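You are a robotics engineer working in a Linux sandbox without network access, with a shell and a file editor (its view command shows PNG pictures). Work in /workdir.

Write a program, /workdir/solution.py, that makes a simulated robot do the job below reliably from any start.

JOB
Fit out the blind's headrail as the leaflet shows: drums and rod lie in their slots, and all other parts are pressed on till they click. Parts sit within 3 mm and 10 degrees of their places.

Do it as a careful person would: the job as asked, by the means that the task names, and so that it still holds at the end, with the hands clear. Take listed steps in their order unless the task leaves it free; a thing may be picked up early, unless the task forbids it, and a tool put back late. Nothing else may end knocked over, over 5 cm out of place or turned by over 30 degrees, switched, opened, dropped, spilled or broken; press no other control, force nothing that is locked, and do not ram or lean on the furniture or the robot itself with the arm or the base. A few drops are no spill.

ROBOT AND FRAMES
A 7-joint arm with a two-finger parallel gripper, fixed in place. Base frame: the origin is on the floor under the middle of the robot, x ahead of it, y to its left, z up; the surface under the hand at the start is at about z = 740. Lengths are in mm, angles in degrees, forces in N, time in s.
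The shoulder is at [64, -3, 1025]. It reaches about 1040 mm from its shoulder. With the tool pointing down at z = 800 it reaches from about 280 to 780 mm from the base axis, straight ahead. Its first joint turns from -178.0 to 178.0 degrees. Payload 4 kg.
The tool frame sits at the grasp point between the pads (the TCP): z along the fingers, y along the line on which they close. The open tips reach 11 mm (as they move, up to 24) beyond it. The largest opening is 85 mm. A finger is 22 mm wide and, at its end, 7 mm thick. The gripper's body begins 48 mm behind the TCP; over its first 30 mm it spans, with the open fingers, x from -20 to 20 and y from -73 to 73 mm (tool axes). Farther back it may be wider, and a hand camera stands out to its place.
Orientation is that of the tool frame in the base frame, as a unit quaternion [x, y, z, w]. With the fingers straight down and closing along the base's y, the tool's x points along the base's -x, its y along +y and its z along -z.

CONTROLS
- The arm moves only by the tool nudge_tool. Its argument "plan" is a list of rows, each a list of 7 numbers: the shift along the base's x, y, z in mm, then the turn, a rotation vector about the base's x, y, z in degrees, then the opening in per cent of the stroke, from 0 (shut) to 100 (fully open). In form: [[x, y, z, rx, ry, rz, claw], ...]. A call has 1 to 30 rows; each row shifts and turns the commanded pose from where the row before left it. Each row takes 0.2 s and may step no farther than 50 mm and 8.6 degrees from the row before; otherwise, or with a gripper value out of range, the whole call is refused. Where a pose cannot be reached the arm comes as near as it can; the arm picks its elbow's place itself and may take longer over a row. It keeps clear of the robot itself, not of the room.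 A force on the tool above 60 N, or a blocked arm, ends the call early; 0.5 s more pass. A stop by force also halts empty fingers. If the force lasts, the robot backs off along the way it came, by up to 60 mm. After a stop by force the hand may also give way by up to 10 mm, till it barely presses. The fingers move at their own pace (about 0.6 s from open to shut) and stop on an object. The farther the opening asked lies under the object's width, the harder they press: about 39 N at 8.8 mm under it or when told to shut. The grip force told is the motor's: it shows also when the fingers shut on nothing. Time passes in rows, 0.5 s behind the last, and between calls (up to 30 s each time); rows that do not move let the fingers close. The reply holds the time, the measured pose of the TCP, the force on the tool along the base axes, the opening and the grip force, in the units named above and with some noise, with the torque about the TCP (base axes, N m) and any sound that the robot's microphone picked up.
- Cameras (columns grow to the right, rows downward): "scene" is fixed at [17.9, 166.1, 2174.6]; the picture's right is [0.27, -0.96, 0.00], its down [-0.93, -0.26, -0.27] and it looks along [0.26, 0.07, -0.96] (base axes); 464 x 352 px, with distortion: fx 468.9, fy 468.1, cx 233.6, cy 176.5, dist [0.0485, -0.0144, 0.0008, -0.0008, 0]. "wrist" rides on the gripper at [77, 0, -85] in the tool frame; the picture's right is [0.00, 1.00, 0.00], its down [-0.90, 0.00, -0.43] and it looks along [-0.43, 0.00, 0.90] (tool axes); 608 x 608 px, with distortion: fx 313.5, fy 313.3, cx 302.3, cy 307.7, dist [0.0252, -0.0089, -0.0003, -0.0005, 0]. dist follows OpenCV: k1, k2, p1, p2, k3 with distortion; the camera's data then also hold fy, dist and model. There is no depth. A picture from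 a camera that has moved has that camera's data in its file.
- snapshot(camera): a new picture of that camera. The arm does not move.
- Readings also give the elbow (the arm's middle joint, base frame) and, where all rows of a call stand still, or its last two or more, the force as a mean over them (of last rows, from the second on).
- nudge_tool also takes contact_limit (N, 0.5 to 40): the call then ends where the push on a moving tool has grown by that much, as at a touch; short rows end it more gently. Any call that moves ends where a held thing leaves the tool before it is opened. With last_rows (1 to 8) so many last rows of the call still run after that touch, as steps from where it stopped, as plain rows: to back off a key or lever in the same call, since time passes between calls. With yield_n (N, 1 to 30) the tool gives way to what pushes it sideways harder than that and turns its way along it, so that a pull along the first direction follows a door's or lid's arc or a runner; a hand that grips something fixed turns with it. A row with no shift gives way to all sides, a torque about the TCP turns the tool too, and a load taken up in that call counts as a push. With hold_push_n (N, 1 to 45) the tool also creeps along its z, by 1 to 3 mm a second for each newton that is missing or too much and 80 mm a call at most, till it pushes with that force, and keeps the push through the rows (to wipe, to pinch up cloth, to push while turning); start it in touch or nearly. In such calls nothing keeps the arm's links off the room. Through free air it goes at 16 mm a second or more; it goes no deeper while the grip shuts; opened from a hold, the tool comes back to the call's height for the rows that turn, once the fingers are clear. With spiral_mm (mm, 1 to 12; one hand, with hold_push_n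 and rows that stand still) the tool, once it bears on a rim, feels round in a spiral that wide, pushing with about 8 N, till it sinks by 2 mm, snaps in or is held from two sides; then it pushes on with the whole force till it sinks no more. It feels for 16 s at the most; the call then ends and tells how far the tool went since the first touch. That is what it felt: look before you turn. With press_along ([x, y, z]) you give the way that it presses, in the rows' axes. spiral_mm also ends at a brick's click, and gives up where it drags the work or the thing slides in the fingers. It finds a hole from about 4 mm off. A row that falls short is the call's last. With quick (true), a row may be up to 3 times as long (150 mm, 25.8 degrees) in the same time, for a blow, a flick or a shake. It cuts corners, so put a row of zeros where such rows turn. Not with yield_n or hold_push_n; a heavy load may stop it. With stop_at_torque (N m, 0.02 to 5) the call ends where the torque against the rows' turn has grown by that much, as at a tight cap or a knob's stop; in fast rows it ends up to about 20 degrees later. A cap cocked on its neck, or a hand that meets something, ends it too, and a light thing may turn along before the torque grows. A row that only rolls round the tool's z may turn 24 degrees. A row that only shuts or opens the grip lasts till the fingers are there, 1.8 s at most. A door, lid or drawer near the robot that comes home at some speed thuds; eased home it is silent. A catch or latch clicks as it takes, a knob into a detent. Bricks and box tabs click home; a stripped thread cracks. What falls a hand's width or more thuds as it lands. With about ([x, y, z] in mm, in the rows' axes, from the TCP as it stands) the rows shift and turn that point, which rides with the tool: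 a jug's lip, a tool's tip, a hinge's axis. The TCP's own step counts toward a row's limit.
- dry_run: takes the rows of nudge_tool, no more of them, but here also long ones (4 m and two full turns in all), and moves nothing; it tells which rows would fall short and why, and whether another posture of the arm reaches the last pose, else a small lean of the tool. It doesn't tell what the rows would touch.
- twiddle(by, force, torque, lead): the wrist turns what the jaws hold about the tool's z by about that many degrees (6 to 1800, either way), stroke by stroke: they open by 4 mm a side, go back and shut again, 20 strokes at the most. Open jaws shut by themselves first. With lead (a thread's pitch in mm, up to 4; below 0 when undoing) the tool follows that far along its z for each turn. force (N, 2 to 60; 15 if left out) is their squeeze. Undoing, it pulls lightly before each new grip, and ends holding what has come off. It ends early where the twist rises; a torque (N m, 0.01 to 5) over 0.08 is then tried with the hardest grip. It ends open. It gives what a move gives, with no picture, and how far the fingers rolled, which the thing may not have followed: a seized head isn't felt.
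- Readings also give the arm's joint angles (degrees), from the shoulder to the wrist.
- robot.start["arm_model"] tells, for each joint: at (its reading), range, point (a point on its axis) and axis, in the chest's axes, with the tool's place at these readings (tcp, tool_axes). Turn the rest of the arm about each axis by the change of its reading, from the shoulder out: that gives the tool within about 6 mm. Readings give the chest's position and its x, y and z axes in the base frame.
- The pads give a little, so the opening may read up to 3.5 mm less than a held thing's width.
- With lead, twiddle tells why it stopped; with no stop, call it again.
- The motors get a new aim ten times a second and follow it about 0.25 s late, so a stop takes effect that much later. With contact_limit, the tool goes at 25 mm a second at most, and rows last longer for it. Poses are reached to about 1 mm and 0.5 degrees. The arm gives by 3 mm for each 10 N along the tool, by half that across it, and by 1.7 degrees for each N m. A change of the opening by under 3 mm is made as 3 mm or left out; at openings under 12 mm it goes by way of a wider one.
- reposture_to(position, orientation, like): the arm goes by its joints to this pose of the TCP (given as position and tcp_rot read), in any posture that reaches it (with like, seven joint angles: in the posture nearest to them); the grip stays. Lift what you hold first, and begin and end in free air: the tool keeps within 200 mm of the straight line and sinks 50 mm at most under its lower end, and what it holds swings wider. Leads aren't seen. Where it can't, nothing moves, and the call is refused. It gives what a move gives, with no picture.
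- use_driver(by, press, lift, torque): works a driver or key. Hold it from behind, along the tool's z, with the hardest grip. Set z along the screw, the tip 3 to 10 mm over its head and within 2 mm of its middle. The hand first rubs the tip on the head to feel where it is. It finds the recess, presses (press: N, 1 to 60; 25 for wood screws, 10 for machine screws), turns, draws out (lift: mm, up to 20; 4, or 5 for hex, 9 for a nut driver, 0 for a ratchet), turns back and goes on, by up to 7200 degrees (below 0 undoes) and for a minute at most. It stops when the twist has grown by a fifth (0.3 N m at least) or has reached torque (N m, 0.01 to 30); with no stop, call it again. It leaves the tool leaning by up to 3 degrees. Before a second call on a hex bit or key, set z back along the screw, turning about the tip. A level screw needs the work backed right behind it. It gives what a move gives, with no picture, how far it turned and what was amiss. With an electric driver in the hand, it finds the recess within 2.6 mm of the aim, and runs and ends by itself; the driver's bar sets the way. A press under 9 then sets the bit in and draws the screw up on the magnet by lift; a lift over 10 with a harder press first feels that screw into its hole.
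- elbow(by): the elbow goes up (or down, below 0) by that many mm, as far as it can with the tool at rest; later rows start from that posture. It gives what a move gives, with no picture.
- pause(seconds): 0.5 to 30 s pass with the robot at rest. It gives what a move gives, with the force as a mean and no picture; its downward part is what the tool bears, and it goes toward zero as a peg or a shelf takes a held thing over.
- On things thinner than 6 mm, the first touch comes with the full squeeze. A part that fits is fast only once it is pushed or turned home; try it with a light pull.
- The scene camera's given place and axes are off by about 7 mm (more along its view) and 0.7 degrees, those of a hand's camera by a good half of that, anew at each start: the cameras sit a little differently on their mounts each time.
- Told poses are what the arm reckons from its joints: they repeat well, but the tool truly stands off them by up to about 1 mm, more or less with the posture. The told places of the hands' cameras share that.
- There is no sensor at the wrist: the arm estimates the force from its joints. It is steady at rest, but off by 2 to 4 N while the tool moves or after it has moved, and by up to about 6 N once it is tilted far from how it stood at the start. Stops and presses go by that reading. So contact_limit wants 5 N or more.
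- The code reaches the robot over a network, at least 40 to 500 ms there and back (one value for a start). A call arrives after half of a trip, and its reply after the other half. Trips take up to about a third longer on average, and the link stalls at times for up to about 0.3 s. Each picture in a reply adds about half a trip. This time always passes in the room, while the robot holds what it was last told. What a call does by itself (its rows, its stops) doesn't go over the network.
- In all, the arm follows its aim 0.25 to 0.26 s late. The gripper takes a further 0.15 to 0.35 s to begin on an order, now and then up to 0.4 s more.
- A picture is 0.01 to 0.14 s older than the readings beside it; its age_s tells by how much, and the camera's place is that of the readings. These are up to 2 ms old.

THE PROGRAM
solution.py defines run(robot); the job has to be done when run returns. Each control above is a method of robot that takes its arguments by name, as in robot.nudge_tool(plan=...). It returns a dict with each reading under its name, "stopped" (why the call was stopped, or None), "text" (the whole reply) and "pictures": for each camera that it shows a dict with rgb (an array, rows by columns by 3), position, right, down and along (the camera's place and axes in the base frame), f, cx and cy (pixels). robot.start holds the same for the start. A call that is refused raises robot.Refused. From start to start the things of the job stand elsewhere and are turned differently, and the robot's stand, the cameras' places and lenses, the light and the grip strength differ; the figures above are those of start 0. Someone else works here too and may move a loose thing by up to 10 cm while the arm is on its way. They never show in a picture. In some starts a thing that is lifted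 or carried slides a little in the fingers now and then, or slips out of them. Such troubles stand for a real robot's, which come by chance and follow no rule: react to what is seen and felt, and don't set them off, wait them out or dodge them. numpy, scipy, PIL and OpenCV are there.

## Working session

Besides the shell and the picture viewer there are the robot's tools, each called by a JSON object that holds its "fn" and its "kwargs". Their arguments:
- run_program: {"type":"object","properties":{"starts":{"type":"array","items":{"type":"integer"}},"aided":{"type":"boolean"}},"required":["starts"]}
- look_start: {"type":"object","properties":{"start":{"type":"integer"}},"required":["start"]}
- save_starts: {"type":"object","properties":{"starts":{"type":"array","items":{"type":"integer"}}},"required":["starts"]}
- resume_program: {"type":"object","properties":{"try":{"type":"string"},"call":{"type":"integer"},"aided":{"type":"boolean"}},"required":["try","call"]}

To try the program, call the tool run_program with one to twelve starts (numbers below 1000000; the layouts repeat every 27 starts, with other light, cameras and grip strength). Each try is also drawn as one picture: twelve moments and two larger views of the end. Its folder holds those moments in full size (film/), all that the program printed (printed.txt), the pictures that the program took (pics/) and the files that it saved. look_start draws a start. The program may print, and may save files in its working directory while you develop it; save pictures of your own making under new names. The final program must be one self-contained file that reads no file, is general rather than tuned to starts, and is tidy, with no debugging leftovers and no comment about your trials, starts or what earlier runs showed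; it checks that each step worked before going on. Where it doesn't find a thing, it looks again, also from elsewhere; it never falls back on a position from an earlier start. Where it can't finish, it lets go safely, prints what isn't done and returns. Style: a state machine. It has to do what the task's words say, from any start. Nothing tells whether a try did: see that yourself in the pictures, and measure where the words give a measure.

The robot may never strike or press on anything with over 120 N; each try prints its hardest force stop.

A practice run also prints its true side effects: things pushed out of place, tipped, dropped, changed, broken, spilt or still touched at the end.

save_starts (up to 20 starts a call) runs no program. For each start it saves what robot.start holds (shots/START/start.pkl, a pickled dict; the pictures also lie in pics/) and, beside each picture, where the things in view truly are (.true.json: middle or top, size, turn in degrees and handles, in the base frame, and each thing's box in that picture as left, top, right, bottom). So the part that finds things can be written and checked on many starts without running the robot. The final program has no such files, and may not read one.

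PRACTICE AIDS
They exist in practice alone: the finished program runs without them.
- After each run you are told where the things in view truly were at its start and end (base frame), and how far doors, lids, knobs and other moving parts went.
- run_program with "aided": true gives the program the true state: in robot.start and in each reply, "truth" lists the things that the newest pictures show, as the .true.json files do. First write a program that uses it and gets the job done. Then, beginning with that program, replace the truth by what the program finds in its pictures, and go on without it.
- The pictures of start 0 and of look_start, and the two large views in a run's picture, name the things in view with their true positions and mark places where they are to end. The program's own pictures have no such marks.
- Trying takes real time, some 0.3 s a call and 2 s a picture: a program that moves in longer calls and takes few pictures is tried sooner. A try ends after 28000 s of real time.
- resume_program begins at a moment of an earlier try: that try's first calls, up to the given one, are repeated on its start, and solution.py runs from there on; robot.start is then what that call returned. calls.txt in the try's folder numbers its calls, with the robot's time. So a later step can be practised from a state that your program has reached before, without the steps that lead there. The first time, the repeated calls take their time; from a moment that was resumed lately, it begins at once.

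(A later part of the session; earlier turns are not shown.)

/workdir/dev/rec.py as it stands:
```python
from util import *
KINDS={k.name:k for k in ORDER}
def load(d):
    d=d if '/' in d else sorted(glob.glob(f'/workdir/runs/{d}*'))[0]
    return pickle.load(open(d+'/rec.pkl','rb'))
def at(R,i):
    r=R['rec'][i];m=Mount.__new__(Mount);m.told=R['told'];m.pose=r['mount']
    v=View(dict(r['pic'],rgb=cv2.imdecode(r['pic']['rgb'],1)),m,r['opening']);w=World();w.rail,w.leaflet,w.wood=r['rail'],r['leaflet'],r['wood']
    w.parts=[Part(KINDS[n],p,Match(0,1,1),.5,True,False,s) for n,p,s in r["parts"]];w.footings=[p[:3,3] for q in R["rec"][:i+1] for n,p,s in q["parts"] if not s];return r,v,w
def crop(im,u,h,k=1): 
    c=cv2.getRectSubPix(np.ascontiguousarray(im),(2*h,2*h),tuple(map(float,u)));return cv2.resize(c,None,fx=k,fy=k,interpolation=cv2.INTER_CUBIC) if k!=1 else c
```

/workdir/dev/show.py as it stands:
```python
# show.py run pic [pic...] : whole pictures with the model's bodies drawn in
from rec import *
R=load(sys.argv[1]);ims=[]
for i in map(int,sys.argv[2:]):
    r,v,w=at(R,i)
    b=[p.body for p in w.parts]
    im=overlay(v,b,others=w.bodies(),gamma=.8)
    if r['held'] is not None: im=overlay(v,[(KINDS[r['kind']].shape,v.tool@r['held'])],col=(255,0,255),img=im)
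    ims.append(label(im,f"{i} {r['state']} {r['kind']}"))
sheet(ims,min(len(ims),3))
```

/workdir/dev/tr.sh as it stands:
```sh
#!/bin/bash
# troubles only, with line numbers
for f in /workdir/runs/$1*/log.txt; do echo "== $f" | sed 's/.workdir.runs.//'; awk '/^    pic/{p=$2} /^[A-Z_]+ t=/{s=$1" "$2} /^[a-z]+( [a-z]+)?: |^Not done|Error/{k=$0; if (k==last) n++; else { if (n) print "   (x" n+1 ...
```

{"fn": "run_program", "kwargs": {"starts": [161,162,163,164,165,166], "aided": true}}

```text
start 161: the program ran to its end; ended at 4023 s after 1750 calls; force stops 0; side effects: none; picture: runs/025_start161/film.png
truly, at the start (base frame, mm): ladder drum middle [267.0, -211.0, 753.0], turned 52.0 degrees; ladder drum middle [442.0, -147.0, 753.0], turned 149.0 degrees; ladder drum middle [400.0, -291.0, 753.0], turned 1.0 degrees; tilt rod middle [602.0, -80.0, 759.0], turned -90.0 degrees; drum cradle middle [439.0, 203.0, 755.0], turned -52.0 degrees; drum cradle middle [490.0, 289.0, 755.0], turned 25.0 degrees; drum cradle middle [316.0, -85.0, 755.0], turned 67.0 degrees; tilt gear middle [360.0, 232.0, 755.0], turned -76.0 degrees; cord lock middle [526.0, -481.0, 756.0], turned -63.0 degrees; drum clip middle [663.0, 27.0, 752.0], turned -16.0 degrees; drum clip middle [312.0, 114.0, 752.0], turned -156.0 degrees; drum clip middle [748.0, 217.0, 752.0], turned 66.0 degrees; end brace middle [629.0, 216.0, 747.0], turned -127.0 degrees; end brace middle [338.0, -218.0, 747.0], turned -2.0 degrees; valance hook middle [419.0, -76.0, 750.0], turned 135.0 degrees; valance hook middle [652.0, -353.0, 750.0], turned 85.0 degrees
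truly, at the end (base frame, mm): ladder drum middle [495.0, 76.0, 780.0], turned 90.0 degrees; ladder drum middle [495.0, -236.0, 780.0], turned 90.0 degrees; ladder drum middle [496.0, -80.0, 780.0], turned 90.0 degrees; tilt rod middle [496.0, -68.0, 779.0], turned -90.0 degrees; drum cradle middle [495.0, -235.0, 773.0], turned 90.0 degrees; drum cradle middle [495.0, 75.0, 773.0], turned -90.0 degrees; drum cradle middle [495.0, -80.0, 773.0], turned 90.0 degrees; tilt gear middle [495.0, 142.0, 781.0], turned -90.0 degrees; cord lock middle [495.0, -304.0, 781.0], turned 90.0 degrees; drum clip middle [496.0, -80.0, 792.0], turned 90.0 degrees; drum clip middle [495.0, 76.0, 792.0], turned 90.0 degrees; drum clip middle [495.0, -236.0, 792.0], turned 89.0 degrees; end brace middle [495.0, 189.0, 782.0], turned 90.0 degrees; end brace middle [495.0, -349.0, 782.0], turned 90.0 degrees; valance hook middle [462.0, -275.0, 793.0], turned -90.0 degrees; valance hook middle [461.0, 115.0, 793.0], turned -90.0 degrees
left 0 troubles 25 cpu 892 MB 597

start 162: the program ran to its end; ended at 3139 s after 1396 calls; force stops 0; side effects: none; picture: runs/025_start162/film.png
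truly, at the start (base frame, mm): ladder drum middle [387.0, 103.0, 753.0], turned -54.0 degrees; ladder drum middle [517.0, 130.0, 753.0], turned -147.0 degrees; ladder drum middle [738.0, 304.0, 753.0], turned 81.0 degrees; tilt rod middle [553.0, 369.0, 759.0], turned -45.0 degrees; drum cradle middle [280.0, 409.0, 755.0], turned -34.0 degrees; drum cradle middle [147.0, 392.0, 755.0], turned -155.0 degrees; drum cradle middle [444.0, 547.0, 755.0], turned -136.0 degrees; tilt gear middle [159.0, 664.0, 755.0], turned 150.0 degrees; cord lock middle [777.0, 169.0, 756.0], turned 140.0 degrees; drum clip middle [200.0, 563.0, 752.0], turned -122.0 degrees; drum clip middle [213.0, 468.0, 752.0], turned 74.0 degrees; drum clip middle [340.0, 616.0, 752.0], turned -71.0 degrees; end brace middle [501.0, 9.0, 747.0], turned -5.0 degrees; end brace middle [362.0, 287.0, 747.0], turned 64.0 degrees; valance hook middle [579.0, 80.0, 750.0], turned 173.0 degrees; valance hook middle [701.0, 15.0, 750.0], turned 161.0 degrees
truly, at the end (base frame, mm): ladder drum middle [368.0, 403.0, 782.0], turned -45.0 degrees; ladder drum middle [479.0, 293.0, 780.0], turned 135.0 degrees; ladder drum middle [587.0, 184.0, 780.0], turned -45.0 degrees; tilt rod middle [460.0, 295.0, 792.0], turned -48.0 degrees; drum cradle middle [587.0, 184.0, 773.0], turned 135.0 degrees; drum cradle middle [477.0, 293.0, 773.0], turned 135.0 degrees; drum cradle middle [368.0, 403.0, 773.0], turned 135.0 degrees; tilt gear middle [320.0, 450.0, 782.0], turned -47.0 degrees; cord lock middle [636.0, 135.0, 781.0], turned -45.0 degrees; drum clip middle [197.0, 405.0, 756.0], turned 139.0 degrees; drum clip middle [417.0, 183.0, 756.0], turned 140.0 degrees; drum clip middle [365.0, 399.0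, 792.0], turned -45.0 degrees; end brace middle [501.0, 9.0, 747.0], turned -5.0 degrees; end brace middle [362.0, 287.0, 747.0], turned 64.0 degrees; valance hook middle [579.0, 80.0, 750.0], turned 173.0 degrees; valance hook middle [701.0, 15.0, 750.0], turned 161.0 degrees
left 7 troubles 20 cpu 540 MB 500

start 163: the program ran to its end; ended at 1466 s after 462 calls; force stops 0; side effects: none; picture: runs/025_start163/film.png
truly, at the start (base frame, mm): ladder drum middle [564.0, 7.0, 753.0], turned 33.0 degrees; ladder drum middle [504.0, 156.0, 753.0], turned 97.0 degrees; ladder drum middle [718.0, 119.0, 753.0], turned -79.0 degrees; tilt rod middle [588.0, 334.0, 759.0], turned -45.0 degrees; drum cradle middle [357.0, 587.0, 755.0], turned 24.0 degrees; drum cradle middle [234.0, 577.0, 755.0], turned 173.0 degrees; drum cradle middle [144.0, 328.0, 755.0], turned 65.0 degrees; tilt gear middle [410.0, 222.0, 755.0], turned 31.0 degrees; cord lock middle [925.0, 117.0, 756.0], turned -70.0 degrees; drum clip middle [328.0, 333.0, 752.0], turned 28.0 degrees; drum clip middle [259.0, 356.0, 752.0], turned 89.0 degrees; drum clip middle [377.0, 470.0, 752.0], turned 26.0 degrees; end brace middle [564.0, 296.0, 747.0], turned 32.0 degrees; end brace middle [191.0, 409.0, 747.0], turned -171.0 degrees; valance hook middle [675.0, 183.0, 750.0], turned 58.0 degrees; valance hook middle [775.0, -25.0, 750.0], turned 84.0 degrees
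truly, at the end (base frame, mm): ladder drum middle [564.0, 7.0, 753.0], turned 33.0 degrees; ladder drum middle [371.0, 388.0, 777.0], turned 127.0 degrees; ladder drum middle [718.0, 119.0, 753.0], turned -79.0 degrees; tilt rod middle [588.0, 334.0, 759.0], turned -45.0 degrees; drum cradle middle [403.0, 368.0, 773.0], turned -45.0 degrees; drum cradle middle [622.0, 148.0, 773.0], turned -45.0 degrees; drum cradle middle [513.0, 258.0, 773.0], turned 135.0 degrees; tilt gear middle [356.0, 415.0, 781.0], turned -45.0 degrees; cord lock middle [671.0, 100.0, 781.0], turned -45.0 degrees; drum clip middle [328.0, 333.0, 752.0], turned 28.0 degrees; drum clip middle [259.0, 356.0, 752.0], turned 89.0 degrees; end brace middle [564.0, 296.0, 747.0], turned 32.0 degrees; end brace middle [191.0, 409.0, 747.0], turned -171.0 degrees; valance hook middle [675.0, 183.0, 750.0], turned 58.0 degrees; valance hook middle [775.0, -25.0, 750.0], turned 84.0 degrees; valance hook middle [796.0, 126.0, 750.0], turned -57.0 degrees
left 12 troubles 16 cpu 661 MB 455

start 164: the program ran to its end; ended at 3744 s after 1673 calls; force stops 0; side effects: none; picture: runs/025_start164/film.png
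truly, at the start (base frame, mm): ladder drum middle [314.0, -169.0, 753.0], turned 109.0 degrees; ladder drum middle [430.0, -6.0, 753.0], turned -134.0 degrees; ladder drum middle [372.0, -287.0, 753.0], turned 124.0 degrees; tilt rod middle [602.0, -80.0, 759.0], turned -90.0 degrees; drum cradle middle [384.0, 226.0, 755.0], turned -46.0 degrees; drum cradle middle [347.0, 67.0, 755.0], turned -77.0 degrees; drum cradle middle [282.0, -73.0, 755.0], turned 132.0 degrees; tilt gear middle [625.0, 320.0, 755.0], turned -23.0 degrees; cord lock middle [659.0, -358.0, 756.0], turned -37.0 degrees; drum clip middle [294.0, 213.0, 752.0], turned 83.0 degrees; drum clip middle [588.0, 406.0, 752.0], turned 158.0 degrees; drum clip middle [537.0, 247.0, 752.0], turned 14.0 degrees; end brace middle [428.0, -360.0, 747.0], turned 50.0 degrees; end brace middle [364.0, -451.0, 747.0], turned -17.0 degrees; valance hook middle [381.0, -196.0, 750.0], turned 163.0 degrees; valance hook middle [283.0, -300.0, 750.0], turned -89.0 degrees
truly, at the end (base frame, mm): ladder drum middle [496.0, -235.0, 780.0], turned -90.0 degrees; ladder drum middle [495.0, 74.0, 780.0], turned 90.0 degrees; ladder drum middle [496.0, -80.0, 780.0], turned -90.0 degrees; tilt rod middle [496.0, -68.0, 779.0], turned 90.0 degrees; drum cradle middle [495.0, 75.0, 773.0], turned -91.0 degrees; drum cradle middle [495.0, -235.0, 773.0], turned -90.0 degrees; drum cradle middle [495.0, -80.0, 773.0], turned -90.0 degrees; tilt gear middle [495.0, 142.0, 781.0], turned -90.0 degrees; cord lock middle [495.0, -304.0, 781.0], turned -90.0 degrees; drum clip middle [496.0, -235.0, 792.0], turned -90.0 degrees; drum clip middle [496.0, -80.0, 792.0], turned 90.0 degrees; drum clip middle [495.0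, 74.0, 792.0], turned 90.0 degrees; end brace middle [495.0, 189.0, 782.0], turned -89.0 degrees; end brace middle [495.0, -349.0, 782.0], turned -90.0 degrees; valance hook middle [461.0, 115.0, 793.0], turned -90.0 degrees; valance hook middle [462.0, -275.0, 793.0], turned -90.0 degrees
left 0 troubles 25 cpu 758 MB 672

start 165: the program ran to its end; ended at 3847 s after 1754 calls; force stops 0; side effects: none; picture: runs/025_start165/film.png
truly, at the start (base frame, mm): ladder drum middle [350.0, -396.0, 753.0], turned -117.0 degrees; ladder drum middle [-94.0, -349.0, 753.0], turned 100.0 degrees; ladder drum middle [92.0, -383.0, 753.0], turned -111.0 degrees; tilt rod middle [270.0, -552.0, 759.0], turned 180.0 degrees; drum cradle middle [361.0, -297.0, 755.0], turned 168.0 degrees; drum cradle middle [297.0, -279.0, 755.0], turned 7.0 degrees; drum cradle middle [307.0, -496.0, 755.0], turned 91.0 degrees; tilt gear middle [742.0, -441.0, 755.0], turned 113.0 degrees; cord lock middle [-115.0, -433.0, 756.0], turned 39.0 degrees; drum clip middle [531.0, -586.0, 752.0], turned 52.0 degrees; drum clip middle [563.0, -395.0, 752.0], turned 83.0 degrees; drum clip middle [610.0, -483.0, 752.0], turned -45.0 degrees; end brace middle [428.0, -282.0, 747.0], turned -104.0 degrees; end brace middle [126.0, -287.0, 747.0], turned -56.0 degrees; valance hook middle [205.0, -383.0, 750.0], turned 122.0 degrees; valance hook middle [-15.0, -566.0, 750.0], turned -38.0 degrees
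truly, at the end (base frame, mm): ladder drum middle [115.0, -445.0, 780.0], turned 180.0 degrees; ladder drum middle [426.0, -445.0, 780.0], turned 0.0 degrees; ladder drum middle [270.0, -445.0, 780.0], turned -180.0 degrees; tilt rod middle [283.0, -445.0, 779.0], turned 0.0 degrees; drum cradle middle [425.0, -445.0, 773.0], turned -180.0 degrees; drum cradle middle [270.0, -445.0, 773.0], turned -180.0 degrees; drum cradle middle [115.0, -445.0, 773.0], turned -180.0 degrees; tilt gear middle [492.0, -445.0, 781.0], turned 180.0 degrees; cord lock middle [46.0, -445.0, 781.0], turned 0.0 degrees; drum clip middle [426.0, -445.0, 792.0], turned 180.0 degrees; drum clip middle [115.0, -445.0, 792.0], turned 180.0 degrees; drum clip middle [270.0, -445.0, 792.0], turned 0.0 degrees; end brace middle [539.0, -445.0, 782.0], turned -180.0 degrees; end brace middle [1.0, -445.0, 782.0], turned 0.0 degrees; valance hook middle [75.0, -412.0, 793.0], turned -180.0 degrees; valance hook middle [465.0, -411.0, 793.0], turned -180.0 degrees
left 0 troubles 17 cpu 809 MB 658

start 166: the program ran to its end; ended at 4413 s after 1874 calls; force stops 0; side effects: none; picture: runs/025_start166/film.png
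truly, at the start (base frame, mm): ladder drum middle [411.0, -26.0, 753.0], turned 39.0 degrees; ladder drum middle [293.0, -196.0, 753.0], turned -160.0 degrees; ladder drum middle [707.0, -421.0, 753.0], turned -168.0 degrees; tilt rod middle [602.0, -80.0, 759.0], turned -90.0 degrees; drum cradle middle [538.0, 251.0, 755.0], turned 10.0 degrees; drum cradle middle [340.0, 216.0, 755.0], turned -78.0 degrees; drum cradle middle [414.0, -136.0, 755.0], turned -154.0 degrees; tilt gear middle [416.0, 271.0, 755.0], turned 21.0 degrees; cord lock middle [602.0, -344.0, 756.0], turned -86.0 degrees; drum clip middle [729.0, 209.0, 752.0], turned 55.0 degrees; drum clip middle [639.0, 355.0, 752.0], turned -3.0 degrees; drum clip middle [306.0, 61.0, 752.0], turned 119.0 degrees; end brace middle [417.0, 112.0, 747.0], turned -103.0 degrees; end brace middle [333.0, -92.0, 747.0], turned 8.0 degrees; valance hook middle [505.0, -448.0, 750.0], turned -134.0 degrees; valance hook middle [416.0, -453.0, 750.0], turned -14.0 degrees
truly, at the end (base frame, mm): ladder drum middle [495.0, 74.0, 780.0], turned -90.0 degrees; ladder drum middle [494.0, -80.0, 780.0], turned -90.0 degrees; ladder drum middle [494.0, -236.0, 780.0], turned 90.0 degrees; tilt rod middle [494.0, -68.0, 779.0], turned 90.0 degrees; drum cradle middle [495.0, -80.0, 773.0], turned 90.0 degrees; drum cradle middle [495.0, -235.0, 773.0], turned 90.0 degrees; drum cradle middle [495.0, 75.0, 773.0], turned 90.0 degrees; tilt gear middle [495.0, 142.0, 781.0], turned -90.0 degrees; cord lock middle [495.0, -304.0, 781.0], turned -90.0 degrees; drum clip middle [494.0, -80.0, 792.0], turned 90.0 degrees; drum clip middle [494.0, -236.0, 792.0], turned 90.0 degrees; drum clip middle [495.0, 74.0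, 792.0], turned 90.0 degrees; end brace middle [495.0, -349.0, 782.0], turned -90.0 degrees; end brace middle [495.0, 189.0, 782.0], turned -90.0 degrees; valance hook middle [461.0, 115.0, 793.0], turned -90.0 degrees; valance hook middle [416.0, -453.0, 750.0], turned -14.0 degrees
left 2 troubles 43 cpu 1229 MB 663
```

```bash
cd /workdir/dev; ./tr.sh 025_start162; ./tr.sh 025_start163; ./tr.sh 025_start166; grep -c DROP ../runs/025*/log.txt
```

```text
== 025_start162/log.txt
56 p12 CARRY t=120 drum cradle: it slipped out of the fingers
117 p22 APPROACH t=250 drum cradle: it has moved
205 p33 CARRY t=388 drum cradle: it slipped out of the fingers
   (x2)
886 p128 CARRY t=1494 tilt rod: it slipped out of the fingers
1010 p145 CARRY t=1714 drum clip: it slipped out of the fingers
   (x2)
1329 p189 INSERT t=2264 drum clip: it has moved in the fingers
   (x2)
1445 p206 SET_DOWN t=2425 drum clip: it has been set down again and again
1496 p213 INSERT t=2490 drum clip: it has moved in the fingers
   (x2)
1573 p226 SET_DOWN t=2583 drum clip: it has been set down again and again
1646 p237 INSERT t=2640 drum clip: it has moved in the fingers
1725 p250 INSERT t=2700 drum clip: it does not go in
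1742 p253 SET_DOWN t=2791 drum clip: it has been set down again and again
1789 p260 INSERT t=2849 drum clip: it has moved in the fingers
1870 p274 INSERT t=2875 drum clip: it does not go in
1887 p277 SET_DOWN t=2960 drum clip: it has been set down again and again
1988 p293 INSERT t=3026 drum clip: it does not go in
1990 p293 GIVE_UP t=3103 Not done: drum clip, drum clip, end brace, end brace, valance hook, valance hook, valance hook
== 025_start163/log.txt
392 p56 LINE_UP t=647 cord lock: it has moved in the fingers
400 p57 CARRY t=653 cord lock: it slipped out of the fingers
532 p74 CARRY t=883 ladder drum: it slipped out of the fingers
552 p77 DRAG t=913 ladder drum: the hand cannot get round it
   (x13)
762 p101 GIVE_UP t=1452 Not done: ladder drum, ladder drum, ladder drum, tilt rod, drum clip, drum clip, drum clip, end brace, end bra
== 025_start166/log.txt
50 p11 CARRY t=113 drum cradle: it slipped out of the fingers
   (x2)
146 p27 APPROACH t=279 drum cradle: something is in the way
   (x2)
202 p34 GRASP t=381 drum cradle: the fingers met something on their way down
286 p44 CARRY t=495 drum cradle: it slipped out of the fingers
384 p59 EXAMINE t=655 drum cradle: it does not lie where it was seen
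471 p68 CARRY t=830 tilt gear: it slipped out of the fingers
552 p79 LINE_UP t=967 tilt gear: it has moved in the fingers
560 p80 CARRY t=972 tilt gear: it slipped out of the fingers
622 p108 SEARCH t=980 tilt gear: one is not to be seen
   (x2)
861 p168 GRASP t=1435 cord lock: it slipped out of the fingers
935 p179 LINE_UP t=1538 cord lock: it has moved in the fingers
943 p180 CARRY t=1544 cord lock: it slipped out of the fingers
1105 p202 CARRY t=1738 ladder drum: it slipped out of the fingers
1262 p226 CARRY t=1943 tilt rod: it slipped out of the fingers
1464 p254 CARRY t=2217 drum clip: it slipped out of the fingers
   (x2)
1643 p280 SET_DOWN t=2472 drum clip: it has been set down again and again
   (x4)
1843 p305 CARRY t=2729 drum clip: it slipped out of the fingers
   (x2)
2188 p352 GRASP t=3209 end brace: it slipped out of the fingers
2355 p375 CARRY t=3435 valance hook: it slipped out of the fingers
   (x2)
2459 p388 DRAG t=3578 valance hook: the hand cannot get round it
   (x15)
2805 p428 GIVE_UP t=4399 Not done: valance hook, valance hook
../runs/025_start161/log.txt:12
../runs/025_start162/log.txt:5
../runs/025_start163/log.txt:2
../runs/025_start164/log.txt:11
../runs/025_start165/log.txt:10
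../runs/025_start166/log.txt:10
```

```bash
cd /workdir/dev; sed -n 880,1010p ../runs/025_start162/log.txt | cut -c1-150
```

```text
  track [0.0 -0.2 -0.1 -0.0 0.1 -0.0] edges 0.67 colour -0.11
DROP ('tilt rod', (-12.5, 0, 36.5)) [0.0 0.0 0.0]
    596 [0.0 0.0 0.0 0.0 0.0 0.0] c0 -> [452.4 318.3 879.8] F[-0.8 -0.8 -0.4] o6.1 
    597 [0.0 0.0 0.0 0.0 0.0 0.0] c13 -> [452.4 318.3 879.9] F[-0.8 -0.8 0.4] o10.8 
    598 [0.0 0.0 0.0 0.0 0.0 0.0] c13 -> [452.4 318.3 879.8] F[-0.8 -0.8 0.7] o10.8 
    599 [0.0 0.0 0.0 0.0 0.0 0.0] c0 -> [452.4 318.3 879.8] F[-0.8 -0.8 0.7] o0.0 
tilt rod: it slipped out of the fingers
RECOVER t=1503 tilt rod (-12.5, 0, 36.5)
    600 [0.0 0.0 0.0 0.0 0.0 0.0] c0 -> [452.4 318.3 879.8] F[-0.8 -0.8 0.7] o0.0 
    601 [2.6 -23.6 243.3 -0.2 -0.2 -98.7] c0 -> [454.0 295.4 1123.4] F[-1.2 1.3 -0.7] o0.0 
    pic 129
    603 [-178.4 58.3 -282.2 19.8 -22.7 8.5] c0 -> [275.2 354.2 840.7] F[-3.0 -2.0 1.6] o0.0 
    pic 130
    605 repo -> [311.6 363.0 905.7] F[-2.9 -0.4 -0.4] o0.0 
    606 repo -> [464.2 186.8 846.3] F[-0.3 -1.4 0.3] o0.0 
    607 repo -> [561.6 66.7 884.4] F[-2.6 1.3 -2.3] o0.0 
    608 repo -> [540.7 88.5 829.9] F[1.9 -1.8 -0.8] o0.0 
    pic 131
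CHOOSE t=1528 tilt rod (-12.5, 0, 36.5)
EXAMINE t=1528 drum clip (-155, 0, 35.3)
    610 repo -> [561.0 67.3 883.3] F[-0.2 -1.6 -2.4] o0.0 
    611 repo -> [512.1 308.9 843.2] F[-0.4 -2.3 -0.3] o0.0 
    612 repo -> [200.5 439.6 854.4] F[-1.8 -1.3 -0.8] o0.0 
    pic 132
    614 [22.8 -15.1 -11.1 -10.1 -7.3 -122.5] c0 -> [223.6 424.8 842.8] F[-2.2 0.1 1.2] o0.0 
    615 [23.6 -15.6 -4.6 0.1 12.7 -126.7] c0 -> [247.6 410.0 837.3] F[-3.3 -1.0 -0.2] o0.0 
    616 [3.1 -2.1 -8.5 2.0 0.6 -16.9] c0 -> [251.7 407.6 829.2] F[-0.4 -0.8 2.1] o0.0 
    pic 133
  study True drum clip  at [-308.5 -63.3 11.6] up [1.0 -0.0 0.0] was [1.0 0.0 0.0] moved 1.5 edges 0.78 colour 0.94
CHOOSE t=1557 drum clip (-155, 0, 35.3)
APPROACH t=1557 drum clip (-155, 0, 35.3)
    618 [0.0 0.0 0.0 0.0 0.0 0.0] c36 -> [251.6 407.7 829.6] F[-0.6 -0.8 2.0] o29.9 
    619 repo -> [235.7 445.2 896.1] F[0.2 -2.1 -2.6] o29.9 
    620 repo -> [198.8 470.4 835.0] F[-3.7 0.0 0.0] o29.9 
    621 repo -> [215.4 476.2 836.8] F[-2.4 -0.4 0.3] o29.9 
    pic 134
  plan table axis [0.0 0.0 1.0] lean 0>0 tip [-9.0 0.0 25.4] w14.4 slack 16 flat edges 0.81 path 4
GRASP t=1581 drum clip (-155, 0, 35.3)
    623 [-0.5 0.7 0.0 0.0 0.0 -0.4] c36 -> [214.1 477.1 837.2] F[-2.3 -2.2 1.4] o29.9 
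    624 [0.2 -0.0 -44.2 0.0 0.0 -0.0] c36 -> [214.5 477.4 792.9] F[-0.4 -0.5 1.5] o29.9 
    625 [0.1 -0.1 -26.1 0.0 0.0 0.0] c36 -> [214.5 477.1 766.5] F[-1.9 0.9 0.9] o29.9 
    626 [0.0 0.0 0.0 0.0 0.0 0.0] c0 -> [214.5 477.1 766.6] F[-1.8 0.9 0.9] o14.8 
    627 [0.0 0.0 3.0 0.0 0.0 0.0] c0 -> [214.7 476.7 770.3] F[-0.9 1.1 0.7] o14.8 
    628 [0.0 0.0 3.0 0.0 0.0 0.0] c0 -> [214.4 477.0 772.8] F[-1.6 0.1 -0.9] o14.8 
    629 [0.0 0.0 69.9 0.0 0.0 0.0] c0 -> [214.5 477.0 841.9] F[1.0 -2.1 -0.4] o14.8 
CARRY t=1593 drum clip (-155, 0, 35.3)
    630 [-38.6 0.0 0.3 0.1 -0.0 5.9] c0 -> [176.4 477.1 843.1] F[-2.9 -0.6 -0.3] o14.8 
    pic 135
  track [-0.5 -0.1 0.1 -0.1 -0.0 0.0] edges 0.67 colour 0.68
SET_DOWN t=1595 drum clip (-155, 0, 35.3)
    632 [-0.2 -0.1 0.0 -0.1 -0.1 -0.0] c0 -> [176.5 477.1 843.0] F[-3.0 -0.6 -0.2] o14.8 
    633 [-0.2 -0.0 -70.3 -0.0 -0.0 -0.0] c0 -> [175.7 477.1 772.5] F[-1.2 0.0 2.6] o14.8 
    634 [0.1 -0.0 -7.5 -0.1 -0.0 -0.0] c0 -> [175.9 476.7 766.6] F[-2.2 -0.9 5.3] o14.8 
    635 [0.0 0.0 0.0 0.0 0.0 0.0] c36 -> [175.8 476.6 766.6] F[-2.2 -0.1 1.1] o31.0 
    636 [0.0 0.0 10.0 0.0 0.0 0.0] c36 -> [175.7 477.0 774.7] F[-1.1 0.8 -0.2] o31.0 
    637 [0.0 0.0 61.8 0.0 0.0 0.0] c36 -> [176.1 476.7 836.4] F[-0.1 -0.7 -0.3] o31.0 
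    pic 136
CHOOSE t=1609 drum clip (-155, 0, 35.3)
EXAMINE t=1609 drum clip (-155, 0, 35.3)
    639 [-10.3 -38.5 17.4 -11.3 -7.2 -94.0] c36 -> [167.0 438.6 853.4] F[-2.3 1.6 -0.3] o31.0 
    pic 137
    641 [55.7 -8.2 -14.0 18.5 -4.8 91.9] c36 -> [222.1 430.5 839.6] F[-2.8 1.1 1.1] o31.0 
    pic 138
  study True drum clip  at [-335.7 -90.4 11.6] up [1.0 0.0 0.0] was [1.0 0.0 -0.0] moved 0.4 edges 0.80 colour 0.94
CHOOSE t=1620 drum clip (-155, 0, 35.3)
APPROACH t=1620 drum clip (-155, 0, 35.3)
    643 [0.0 0.0 0.0 0.0 0.0 0.0] c58 -> [221.9 430.3 839.8] F[-2.1 0.8 -0.2] o49.7 
    644 [-46.6 43.4 -3.8 -29.8 -3.4 -89.8] c58 -> [175.8 474.5 836.2] F[0.1 -1.9 1.5] o49.7 
    pic 139
  plan table axis [0.0 1.0 0.0] lean 30>60 tip [-5.1 0.0 11.4] w33.6 slack 16 flat edges 0.77 path 13
GRASP t=1631 drum clip (-155, 0, 35.3)
    646 [-0.6 0.1 0.0 -0.1 -0.1 -0.7] c58 -> [175.6 474.3 836.3] F[-0.6 0.4 0.4] o49.7 
    647 [-0.1 0.1 -44.6 -0.0 -0.0 0.0] c58 -> [175.5 473.3 790.7] F[-2.2 0.1 1.8] o49.7 
    648 [-0.1 0.4 -24.8 0.0 -0.0 0.0] c58 -> [175.3 474.5 767.0] F[-3.1 -1.8 1.0] o49.7 
    649 [0.0 0.0 0.0 0.0 0.0 0.0] c0 -> [175.3 474.6 767.0] F[-1.2 -1.8 1.0] o33.5 
    650 [0.0 0.0 3.0 0.0 0.0 0.0] c0 -> [175.3 474.5 769.6] F[-1.8 -0.8 -1.1] o33.5 
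    651 [0.0 0.0 3.0 0.0 0.0 0.0] c0 -> [175.4 474.4 772.9] F[-0.9 -0.1 -1.9] o33.5 
    652 [0.0 0.0 71.2 0.0 0.0 0.0] c0 -> [175.4 474.5 844.4] F[-1.1 -1.1 -1.4] o33.5 
CARRY t=1644 drum clip (-155, 0, 35.3)
    653 repo -> [157.7 463.5 1015.9] F[-2.4 -0.1 -2.1] o33.5 
    654 repo -> [504.4 472.7 980.4] F[-2.0 -0.3 -2.2] o33.5 
    REFUSED reposture_to it found no way there; nothing moved [493.3 536.2 953.5] [48.3 34.1 5.7 100.1 81.6 -17.5 -10.3] from [70.2 38.2 16.2 76.3 27.
    656 repo -> [580.4 509.8 990.2] F[0.0 -1.3 0.9] o33.5 
    657 repo -> [492.9 536.2 953.5] F[1.2 -1.7 0.0] o33.5 
    658 repo -> [255.9 439.8 927.1] F[0.7 0.0 -0.6] o33.5 
    659 repo -> [185.8 416.0 840.7] F[0.1 -1.6 -1.1] o33.5 
    pic 140
  track [-0.7 0.1 0.5 0.0 -0.1 0.1] edges 0.84 colour 0.77
SET_DOWN t=1662 drum clip (-155, 0, 35.3)
    661 [0.0 0.0 0.0 0.0 0.0 0.0] c0 -> [186.1 416.4 840.2] F[-0.7 -0.9 0.6] o33.5 
    662 [0.0 -0.1 -71.5 0.1 0.0 0.1] c0 -> [186.0 416.2 767.8] F[-0.6 -0.7 -0.7] o33.5 
    663 [0.0 -0.1 -7.1 0.1 0.0 0.1] c0 -> [186.0 416.3 763.3] F[0.3 -0.3 1.7] o33.5 stopped in row 5: the force on the tool changed by as much as was 
    664 [0.0 0.0 0.0 0.0 0.0 0.0] c0 -> [185.8 416.2 763.5] F[0.0 -1.3 1.2] o33.5 
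    665 [0.0 0.0 0.0 0.0 0.0 0.0] c58 -> [185.8 416.2 763.5] F[0.1 -1.5 0.8] o49.7 
    666 [0.0 0.0 10.0 0.0 0.0 0.0] c58 -> [186.1 416.2 772.9] F[-2.4 -0.1 -1.9] o49.7 
    667 [0.0 0.0 58.9 0.0 0.0 0.0] c58 -> [186.3 415.9 831.7] F[-1.4 -0.8 -4.4] o49.7 
    pic 141
CHOOSE t=1678 drum clip (-155, 0, 35.3)
EXAMINE t=1678 drum clip (-155, 0, 35.3)
    669 repo -> [219.7 428.9 864.7] F[-2.4 -1.3 -2.1] o49.7 
    670 repo -> [432.7 506.6 884.6] F[-2.0 0.3 -2.8] o49.7 
    671 repo -> [164.2 394.4 921.0] F[-0.5 -0.6 -1.0] o49.7 
    672 repo -> [164.6 396.4 858.4] F[-0.9 -1.4 2.7] o49.7 
    pic 142
    674 [-12.5 -45.3 -29.1 28.9 -8.0 0.0] c58 -> [152.6 350.6 829.8] F[-1.2 0.4 0.9] o49.7 
    pic 143
  study True drum clip  at [-307.0 -121.1 16.1] up [0.0 0.0 1.0] was [0.0 0.0 1.0] moved 1.4 edges 0.78 colour 0.97
CHOOSE t=1693 drum clip (-155, 0, 35.3)
APPROACH t=1693 drum clip (-155, 0, 35.3)
    676 [0.0 0.0 0.0 0.0 0.0 0.0] c33 -> [152.7 350.9 829.9] F[-1.2 0.5 0.9] o27.7 
    677 [20.4 75.0 7.5 -13.7 -4.3 65.6] c33 -> [172.5 425.3 836.6] F[-1.4 0.0 0.1] o27.7 
    pic 144
  plan seat axis [0.0 1.0 0.0] lean 0>0 tip [-0.0 0.0 22.2] w11.8 slack 16 flat edges 0.87 path 7
GRASP t=1702 drum clip (-155, 0, 35.3)
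    679 [1.1 -0.2 0.0 0.3 0.0 -0.7] c33 -> [174.0 424.7 837.1] F[-3.3 -1.6 0.0] o27.7 
    680 [-0.1 0.1 -34.8 -0.1 0.0 0.1] c33 -> [174.2 425.0 802.2] F[-1.4 1.8 1.8] o27.7 
    681 [-0.2 0.0 -15.9 -0.1 0.0 0.1] c33 -> [173.6 424.7 786.0] F[-1.1 -0.2 0.4] o27.7 
    682 [0.0 0.0 0.0 0.0 0.0 0.0] c0 -> [173.6 424.7 786.3] F[-1.0 -0.3 0.6] o11.9 
    683 [0.0 0.0 3.0 0.0 0.0 0.0] c0 -> [173.5 425.1 789.9] F[0.1 -0.8 0.0] o11.9 
    684 [0.0 0.0 3.0 0.0 0.0 0.0] c0 -> [173.3 424.7 792.2] F[-1.0 0.7 -1.0] o11.9 
    685 [0.0 0.0 69.3 0.0 0.0 0.0] c0 -> [173.5 425.3 861.8] F[-0.6 0.7 0.4] o11.9 
CARRY t=1714 drum clip (-155, 0, 35.3)
    686 [192.9 -21.2 6.9 0.1 -0.0 -4.6] c0 -> [366.7 404.6 868.6] F[-0.4 -1.1 0.1] o11.9 
    pic 145
  track [0.2 -0.2 1.3 0.1 3.8 -0.0] edges 0.79 colour 0.68
DROP ('drum clip', (-155, 0, 35.3)) [0.0 0.0 0.0]
    688 [0.0 0.0 0.0 0.0 0.0 0.0] c0 -> [366.2 404.8 868.5] F[0.6 -1.9 0.7] o11.9 
    689 [0.0 0.0 0.0 0.0 0.0 0.0] c20 -> [366.2 404.8 868.6] F[0.6 -1.9 0.7] o16.9 
    690 [0.0 0.0 0.0 0.0 0.0 0.0] c20 -> [366.2 404.8 868.4] F[0.6 -1.9 0.7] o16.9 
    691 [0.0 0.0 0.0 0.0 0.0 0.0] c0 -> [366.2 404.8 868.4] F[0.6 -1.9 0.7] o0.0 
drum clip: it slipped out of the fingers
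```

```bash
cd /workdir/dev; export OMP_NUM_THREADS=1; sed -n 532,600p ../runs/025_start163/log.txt | cut -c1-170; python3 show.py 025_start163 75 76 77
```

```text
ladder drum: it slipped out of the fingers
RECOVER t=892 ladder drum (-155, 0, 26.2)
    370 [0.0 0.0 3.3 0.0 0.0 0.0] c0 -> [383.4 379.1 845.3] F[0.3 0.3 1.1] o0.0 
    371 [-28.2 -28.9 87.2 -7.4 7.0 5.2] c0 -> [354.8 349.5 932.9] F[0.4 -0.8 1.0] o0.0 
    pic 75
CHOOSE t=895 ladder drum (-155, 0, 26.2)
EXAMINE t=895 ladder drum (-155, 0, 26.2)
    373 [37.8 6.7 -67.4 -9.2 -0.5 84.9] c0 -> [392.4 356.4 864.8] F[-0.8 0.7 0.6] o0.0 
    pic 76
    375 [-9.6 16.3 4.4 -13.4 4.1 -124.2] c0 -> [384.6 374.2 871.7] F[1.3 0.3 0.6] o0.0 
    376 [-4.3 7.3 2.0 2.1 7.1 -55.7] c0 -> [380.2 381.3 873.6] F[0.2 -1.7 0.6] o0.0 
    pic 77
  study True ladder drum rough at [-192.5 -8.6 38.0] up [1.0 -0.0 -0.0] was [1.0 0.0 -0.0] moved 19.0 edges 0.78 colour 0.36
  cpu 22
CHOOSE t=913 ladder drum (-155, 0, 26.2)
APPROACH t=913 ladder drum (-155, 0, 26.2)
  plan seat axis [-1.0 -0.0 0.0] lean 90>10 tip [0.0 -1.4 4.0] w37.8 slack 16 flat edges 0.78 path 7
  cpu 14
DRAG t=913 ladder drum (-155, 0, 26.2)
    378 [0.0 0.0 0.0 0.0 0.0 0.0] c0 -> [380.2 381.5 873.6] F[0.3 -1.6 0.5] o0.0 
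ladder drum: the hand cannot get round it
RECOVER t=944 ladder drum (-155, 0, 26.2)
    379 [0.0 0.0 0.0 0.0 0.0 0.0] c0 -> [380.2 381.5 873.6] F[0.3 -1.6 0.5] o0.0 
CHOOSE t=947 ladder drum (-155, 0, 26.2)
EXAMINE t=947 ladder drum (-155, 0, 26.2)
    380 [-27.0 28.8 13.2 -14.1 -14.0 -0.4] c0 -> [353.5 409.9 886.9] F[-0.4 -0.6 0.5] o0.0 
    pic 78
    382 [-49.0 49.0 -52.0 -31.7 -32.0 0.1] c0 -> [304.5 458.9 835.2] F[-0.8 -0.8 0.0] o0.0 
    pic 79
  study True ladder drum rough at [-192.2 -7.9 37.6] up [1.0 -0.0 0.0] was [1.0 -0.0 -0.0] moved 0.8 edges 0.79 colour 0.51
  cpu 19
CHOOSE t=952 ladder drum (-155, 0, 26.2)
APPROACH t=952 ladder drum (-155, 0, 26.2)
  plan seat axis [-1.0 -0.0 0.0] lean 90>10 tip [0.0 -1.4 4.0] w37.8 slack 16 flat edges 0.79 path 7
  cpu 12
DRAG t=952 ladder drum (-155, 0, 26.2)
    384 [0.0 0.0 0.0 0.0 0.0 0.0] c0 -> [304.7 458.8 835.5] F[-0.9 -0.9 -0.0] o0.0 
ladder drum: the hand cannot get round it
RECOVER t=983 ladder drum (-155, 0, 26.2)
    385 [0.0 0.0 5.6 0.0 0.0 0.0] c0 -> [305.1 459.1 841.3] F[1.1 -1.4 0.5] o0.0 
CHOOSE t=986 ladder drum (-155, 0, 26.2)
EXAMINE t=986 ladder drum (-155, 0, 26.2)
    386 [42.6 -41.9 42.6 28.0 28.2 0.1] c0 -> [347.1 416.9 883.4] F[0.0 -0.5 0.3] o0.0 
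    pic 80
    388 [9.9 -16.2 4.2 -4.4 13.7 124.3] c0 -> [356.0 399.3 886.2] F[1.1 0.9 1.2] o0.0 
    389 [4.4 -7.3 1.9 -7.3 -2.3 55.7] c0 -> [359.6 391.4 887.6] F[-0.7 1.0 0.8] o0.0 
    pic 81
  study True ladder drum rough at [-192.2 -7.9 38.2] up [1.0 -0.0 0.0] was [1.0 -0.0 0.0] moved 0.5 edges 0.77 colour 0.45
  cpu 19
CHOOSE t=1000 ladder drum (-155, 0, 26.2)
APPROACH t=1000 ladder drum (-155, 0, 26.2)
  plan seat axis [-1.0 -0.0 0.0] lean 90>10 tip [0.0 -1.4 4.0] w37.8 slack 16 flat edges 0.77 path 7
  cpu 13
DRAG t=1000 ladder drum (-155, 0, 26.2)
    391 [0.0 0.0 0.0 0.0 0.0 0.0] c0 -> [359.6 391.5 887.5] F[-0.7 1.3 0.9] o0.0 
ladder drum: the hand cannot get round it
RECOVER t=1031 ladder drum (-155, 0, 26.2)
    392 [0.0 0.0 0.0 0.0 0.0 0.0] c0 -> [359.6 391.5 887.5] F[-0.7 1.3 0.9] o0.0 
CHOOSE t=1034 ladder drum (-155, 0, 26.2)
EXAMINE t=1034 ladder drum (-155, 0, 26.2)
    393 [29.5 -25.5 -0.6 14.2 14.4 0.1] c0 -> [389.0 365.6 887.1] F[-1.2 -0.6 0.0] o0.0 
    pic 82
    395 [48.8 -48.5 -52.1 31.7 32.0 -0.1] c0 -> [438.1 317.8 834.2] F[0.1 0.9 0.9] o0.0 
    pic 83
  study True ladder drum rough at [-191.9 -7.9 38.5] up [1.0 -0.0 0.0] was [1.0 -0.0 0.0] moved 0.5 edges 0.77 colour 0.44
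  cpu 19
CHOOSE t=1038 ladder drum (-155, 0, 26.2)
APPROACH t=1038 ladder drum (-155, 0, 26.2)
  plan seat axis [-1.0 -0.0 0.0] lean 90>10 tip [0.0 -1.4 4.0] w37.8 slack 16 flat edges 0.77 path 7
```

View /workdir/tmp/a.png

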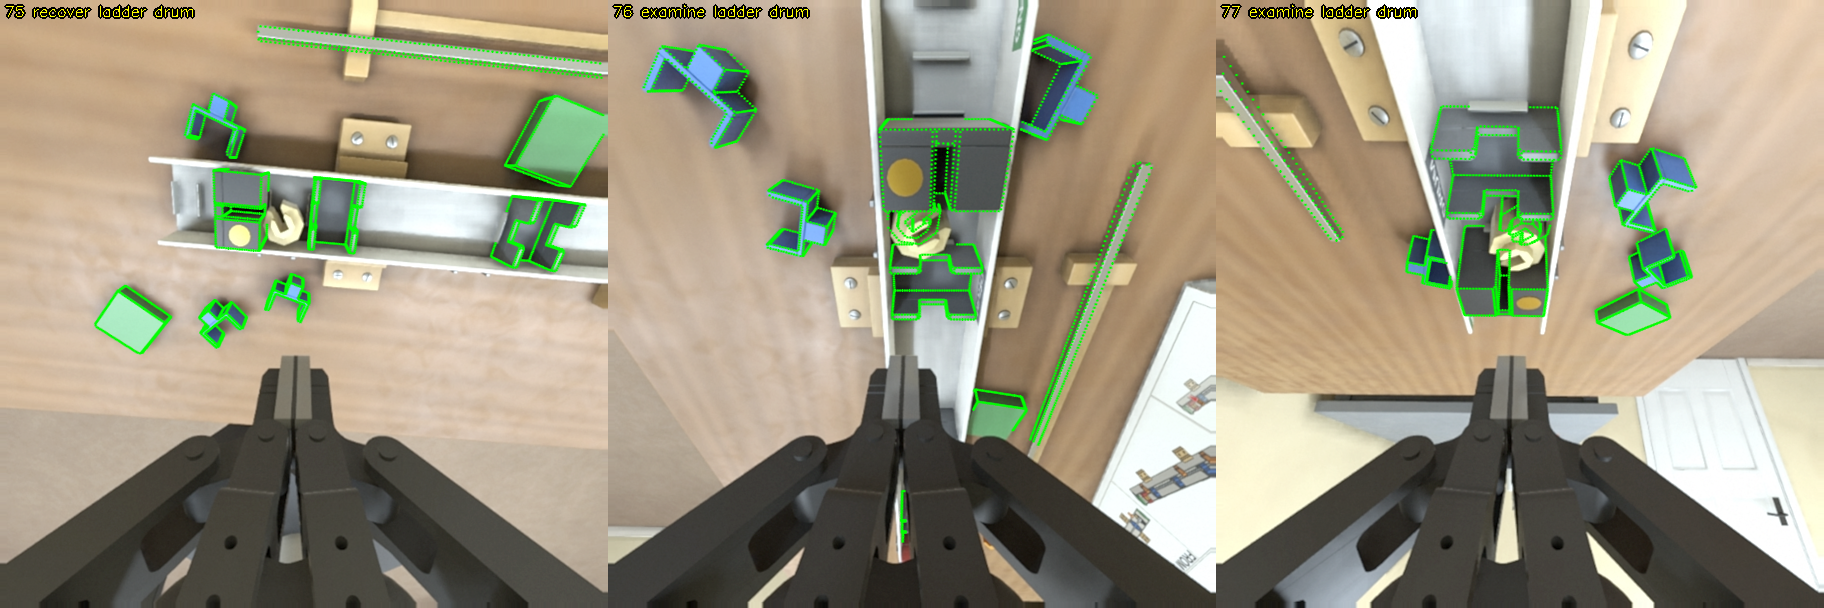

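```bash
cd /workdir/dev; export OMP_NUM_THREADS=1; python3 show.py 025_start162 129 130 131; cp ../tmp/a.png ../tmp/b.png; sed -n 2440,2470p ../runs/025_start166/log.txt | cut -c1-170; python3 show.py 025_start166 386 387 388
```

```text
    1693 [74.2 -23.5 -68.3 -11.5 8.6 74.4] c0 -> [501.9 76.2 856.7] F[0.1 -0.9 2.6] o0.0 
    pic 387
    1695 [3.7 22.9 3.5 -3.6 8.0 -133.7] c0 -> [505.5 99.5 860.7] F[-0.4 -1.3 1.0] o0.0 
    1696 [1.3 7.9 1.2 3.4 1.6 -46.1] c0 -> [505.2 107.4 861.0] F[1.3 -1.8 -0.6] o0.0 
    pic 388
  study True valance hook rough at [-187.6 17.8 42.0] up [-0.0 -0.5 -0.8] was [0.0 -0.0 -1.0] moved 28.2 edges 0.79 colour 0.16
  cpu 27
CHOOSE t=3578 valance hook (-195, -26.8, 38.8)
APPROACH t=3578 valance hook (-195, -26.8, 38.8)
  plan seat axis [0.0 1.0 0.0] lean 147>0 tip [2.0 -6.5 2.8] w22.9 slack 16 flat edges 0.79 path 12
  cpu 11
DRAG t=3578 valance hook (-195, -26.8, 38.8)
    1698 [0.0 0.0 0.0 0.0 0.0 0.0] c0 -> [505.2 107.4 861.0] F[1.2 -1.9 -0.7] o0.0 
    1699 repo -> [506.2 119.3 930.7] F[0.1 -0.5 1.2] o0.0 
    1700 repo -> [508.9 106.4 855.8] F[-0.5 -1.0 -0.9] o0.0 
    1701 [0.0 0.0 -23.2 0.0 0.0 0.0] c0 -> [509.5 106.5 831.7] F[1.1 -1.5 -0.2] o0.0 
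    1702 [-0.1 0.1 -11.9 0.0 -0.0 0.0] c0 -> [509.3 106.5 820.5] F[0.1 -2.2 1.9] o0.0 
    1703 [0.0 0.0 -1.5 0.0 0.0 0.0] c0 -> [509.5 106.5 820.2] F[-0.3 -2.4 4.0] o0.0 
    1704 [56.4 20.5 0.0 0.0 0.0 0.0] c0 -> [565.9 127.9 818.3] F[-0.8 -1.7 0.4] o0.0 
valance hook: the hand cannot get round it
RECOVER t=3630 valance hook (-195, -26.8, 38.8)
    1705 [0.0 0.0 29.4 0.0 0.0 0.0] c0 -> [566.1 127.8 848.8] F[-0.1 -2.1 0.0] o0.0 
CHOOSE t=3632 valance hook (-195, -26.8, 38.8)
EXAMINE t=3632 valance hook (-195, -26.8, 38.8)
    1706 [-66.9 -404.7 9.1 -8.2 2.0 -127.4] c0 -> [499.4 -278.1 856.3] F[-0.1 -2.1 0.8] o0.0 
    1707 [-30.0 -181.4 -7.9 1.2 4.3 -57.1] c0 -> [469.3 -460.3 849.0] F[0.0 -1.7 1.0] o0.0 
    pic 389
    1709 repo -> [377.5 -683.2 924.8] F[-0.2 -0.6 3.5] o0.0 
    1710 repo -> [433.3 -452.0 829.1] F[0.8 -1.5 1.9] o0.0 
    pic 390
  study True valance hook  at [367.9 8.8 9.2] up [1.0 -0.0 0.0] was [1.0 -0.0 0.0] moved 1.6 edges 0.89 colour 0.98
```

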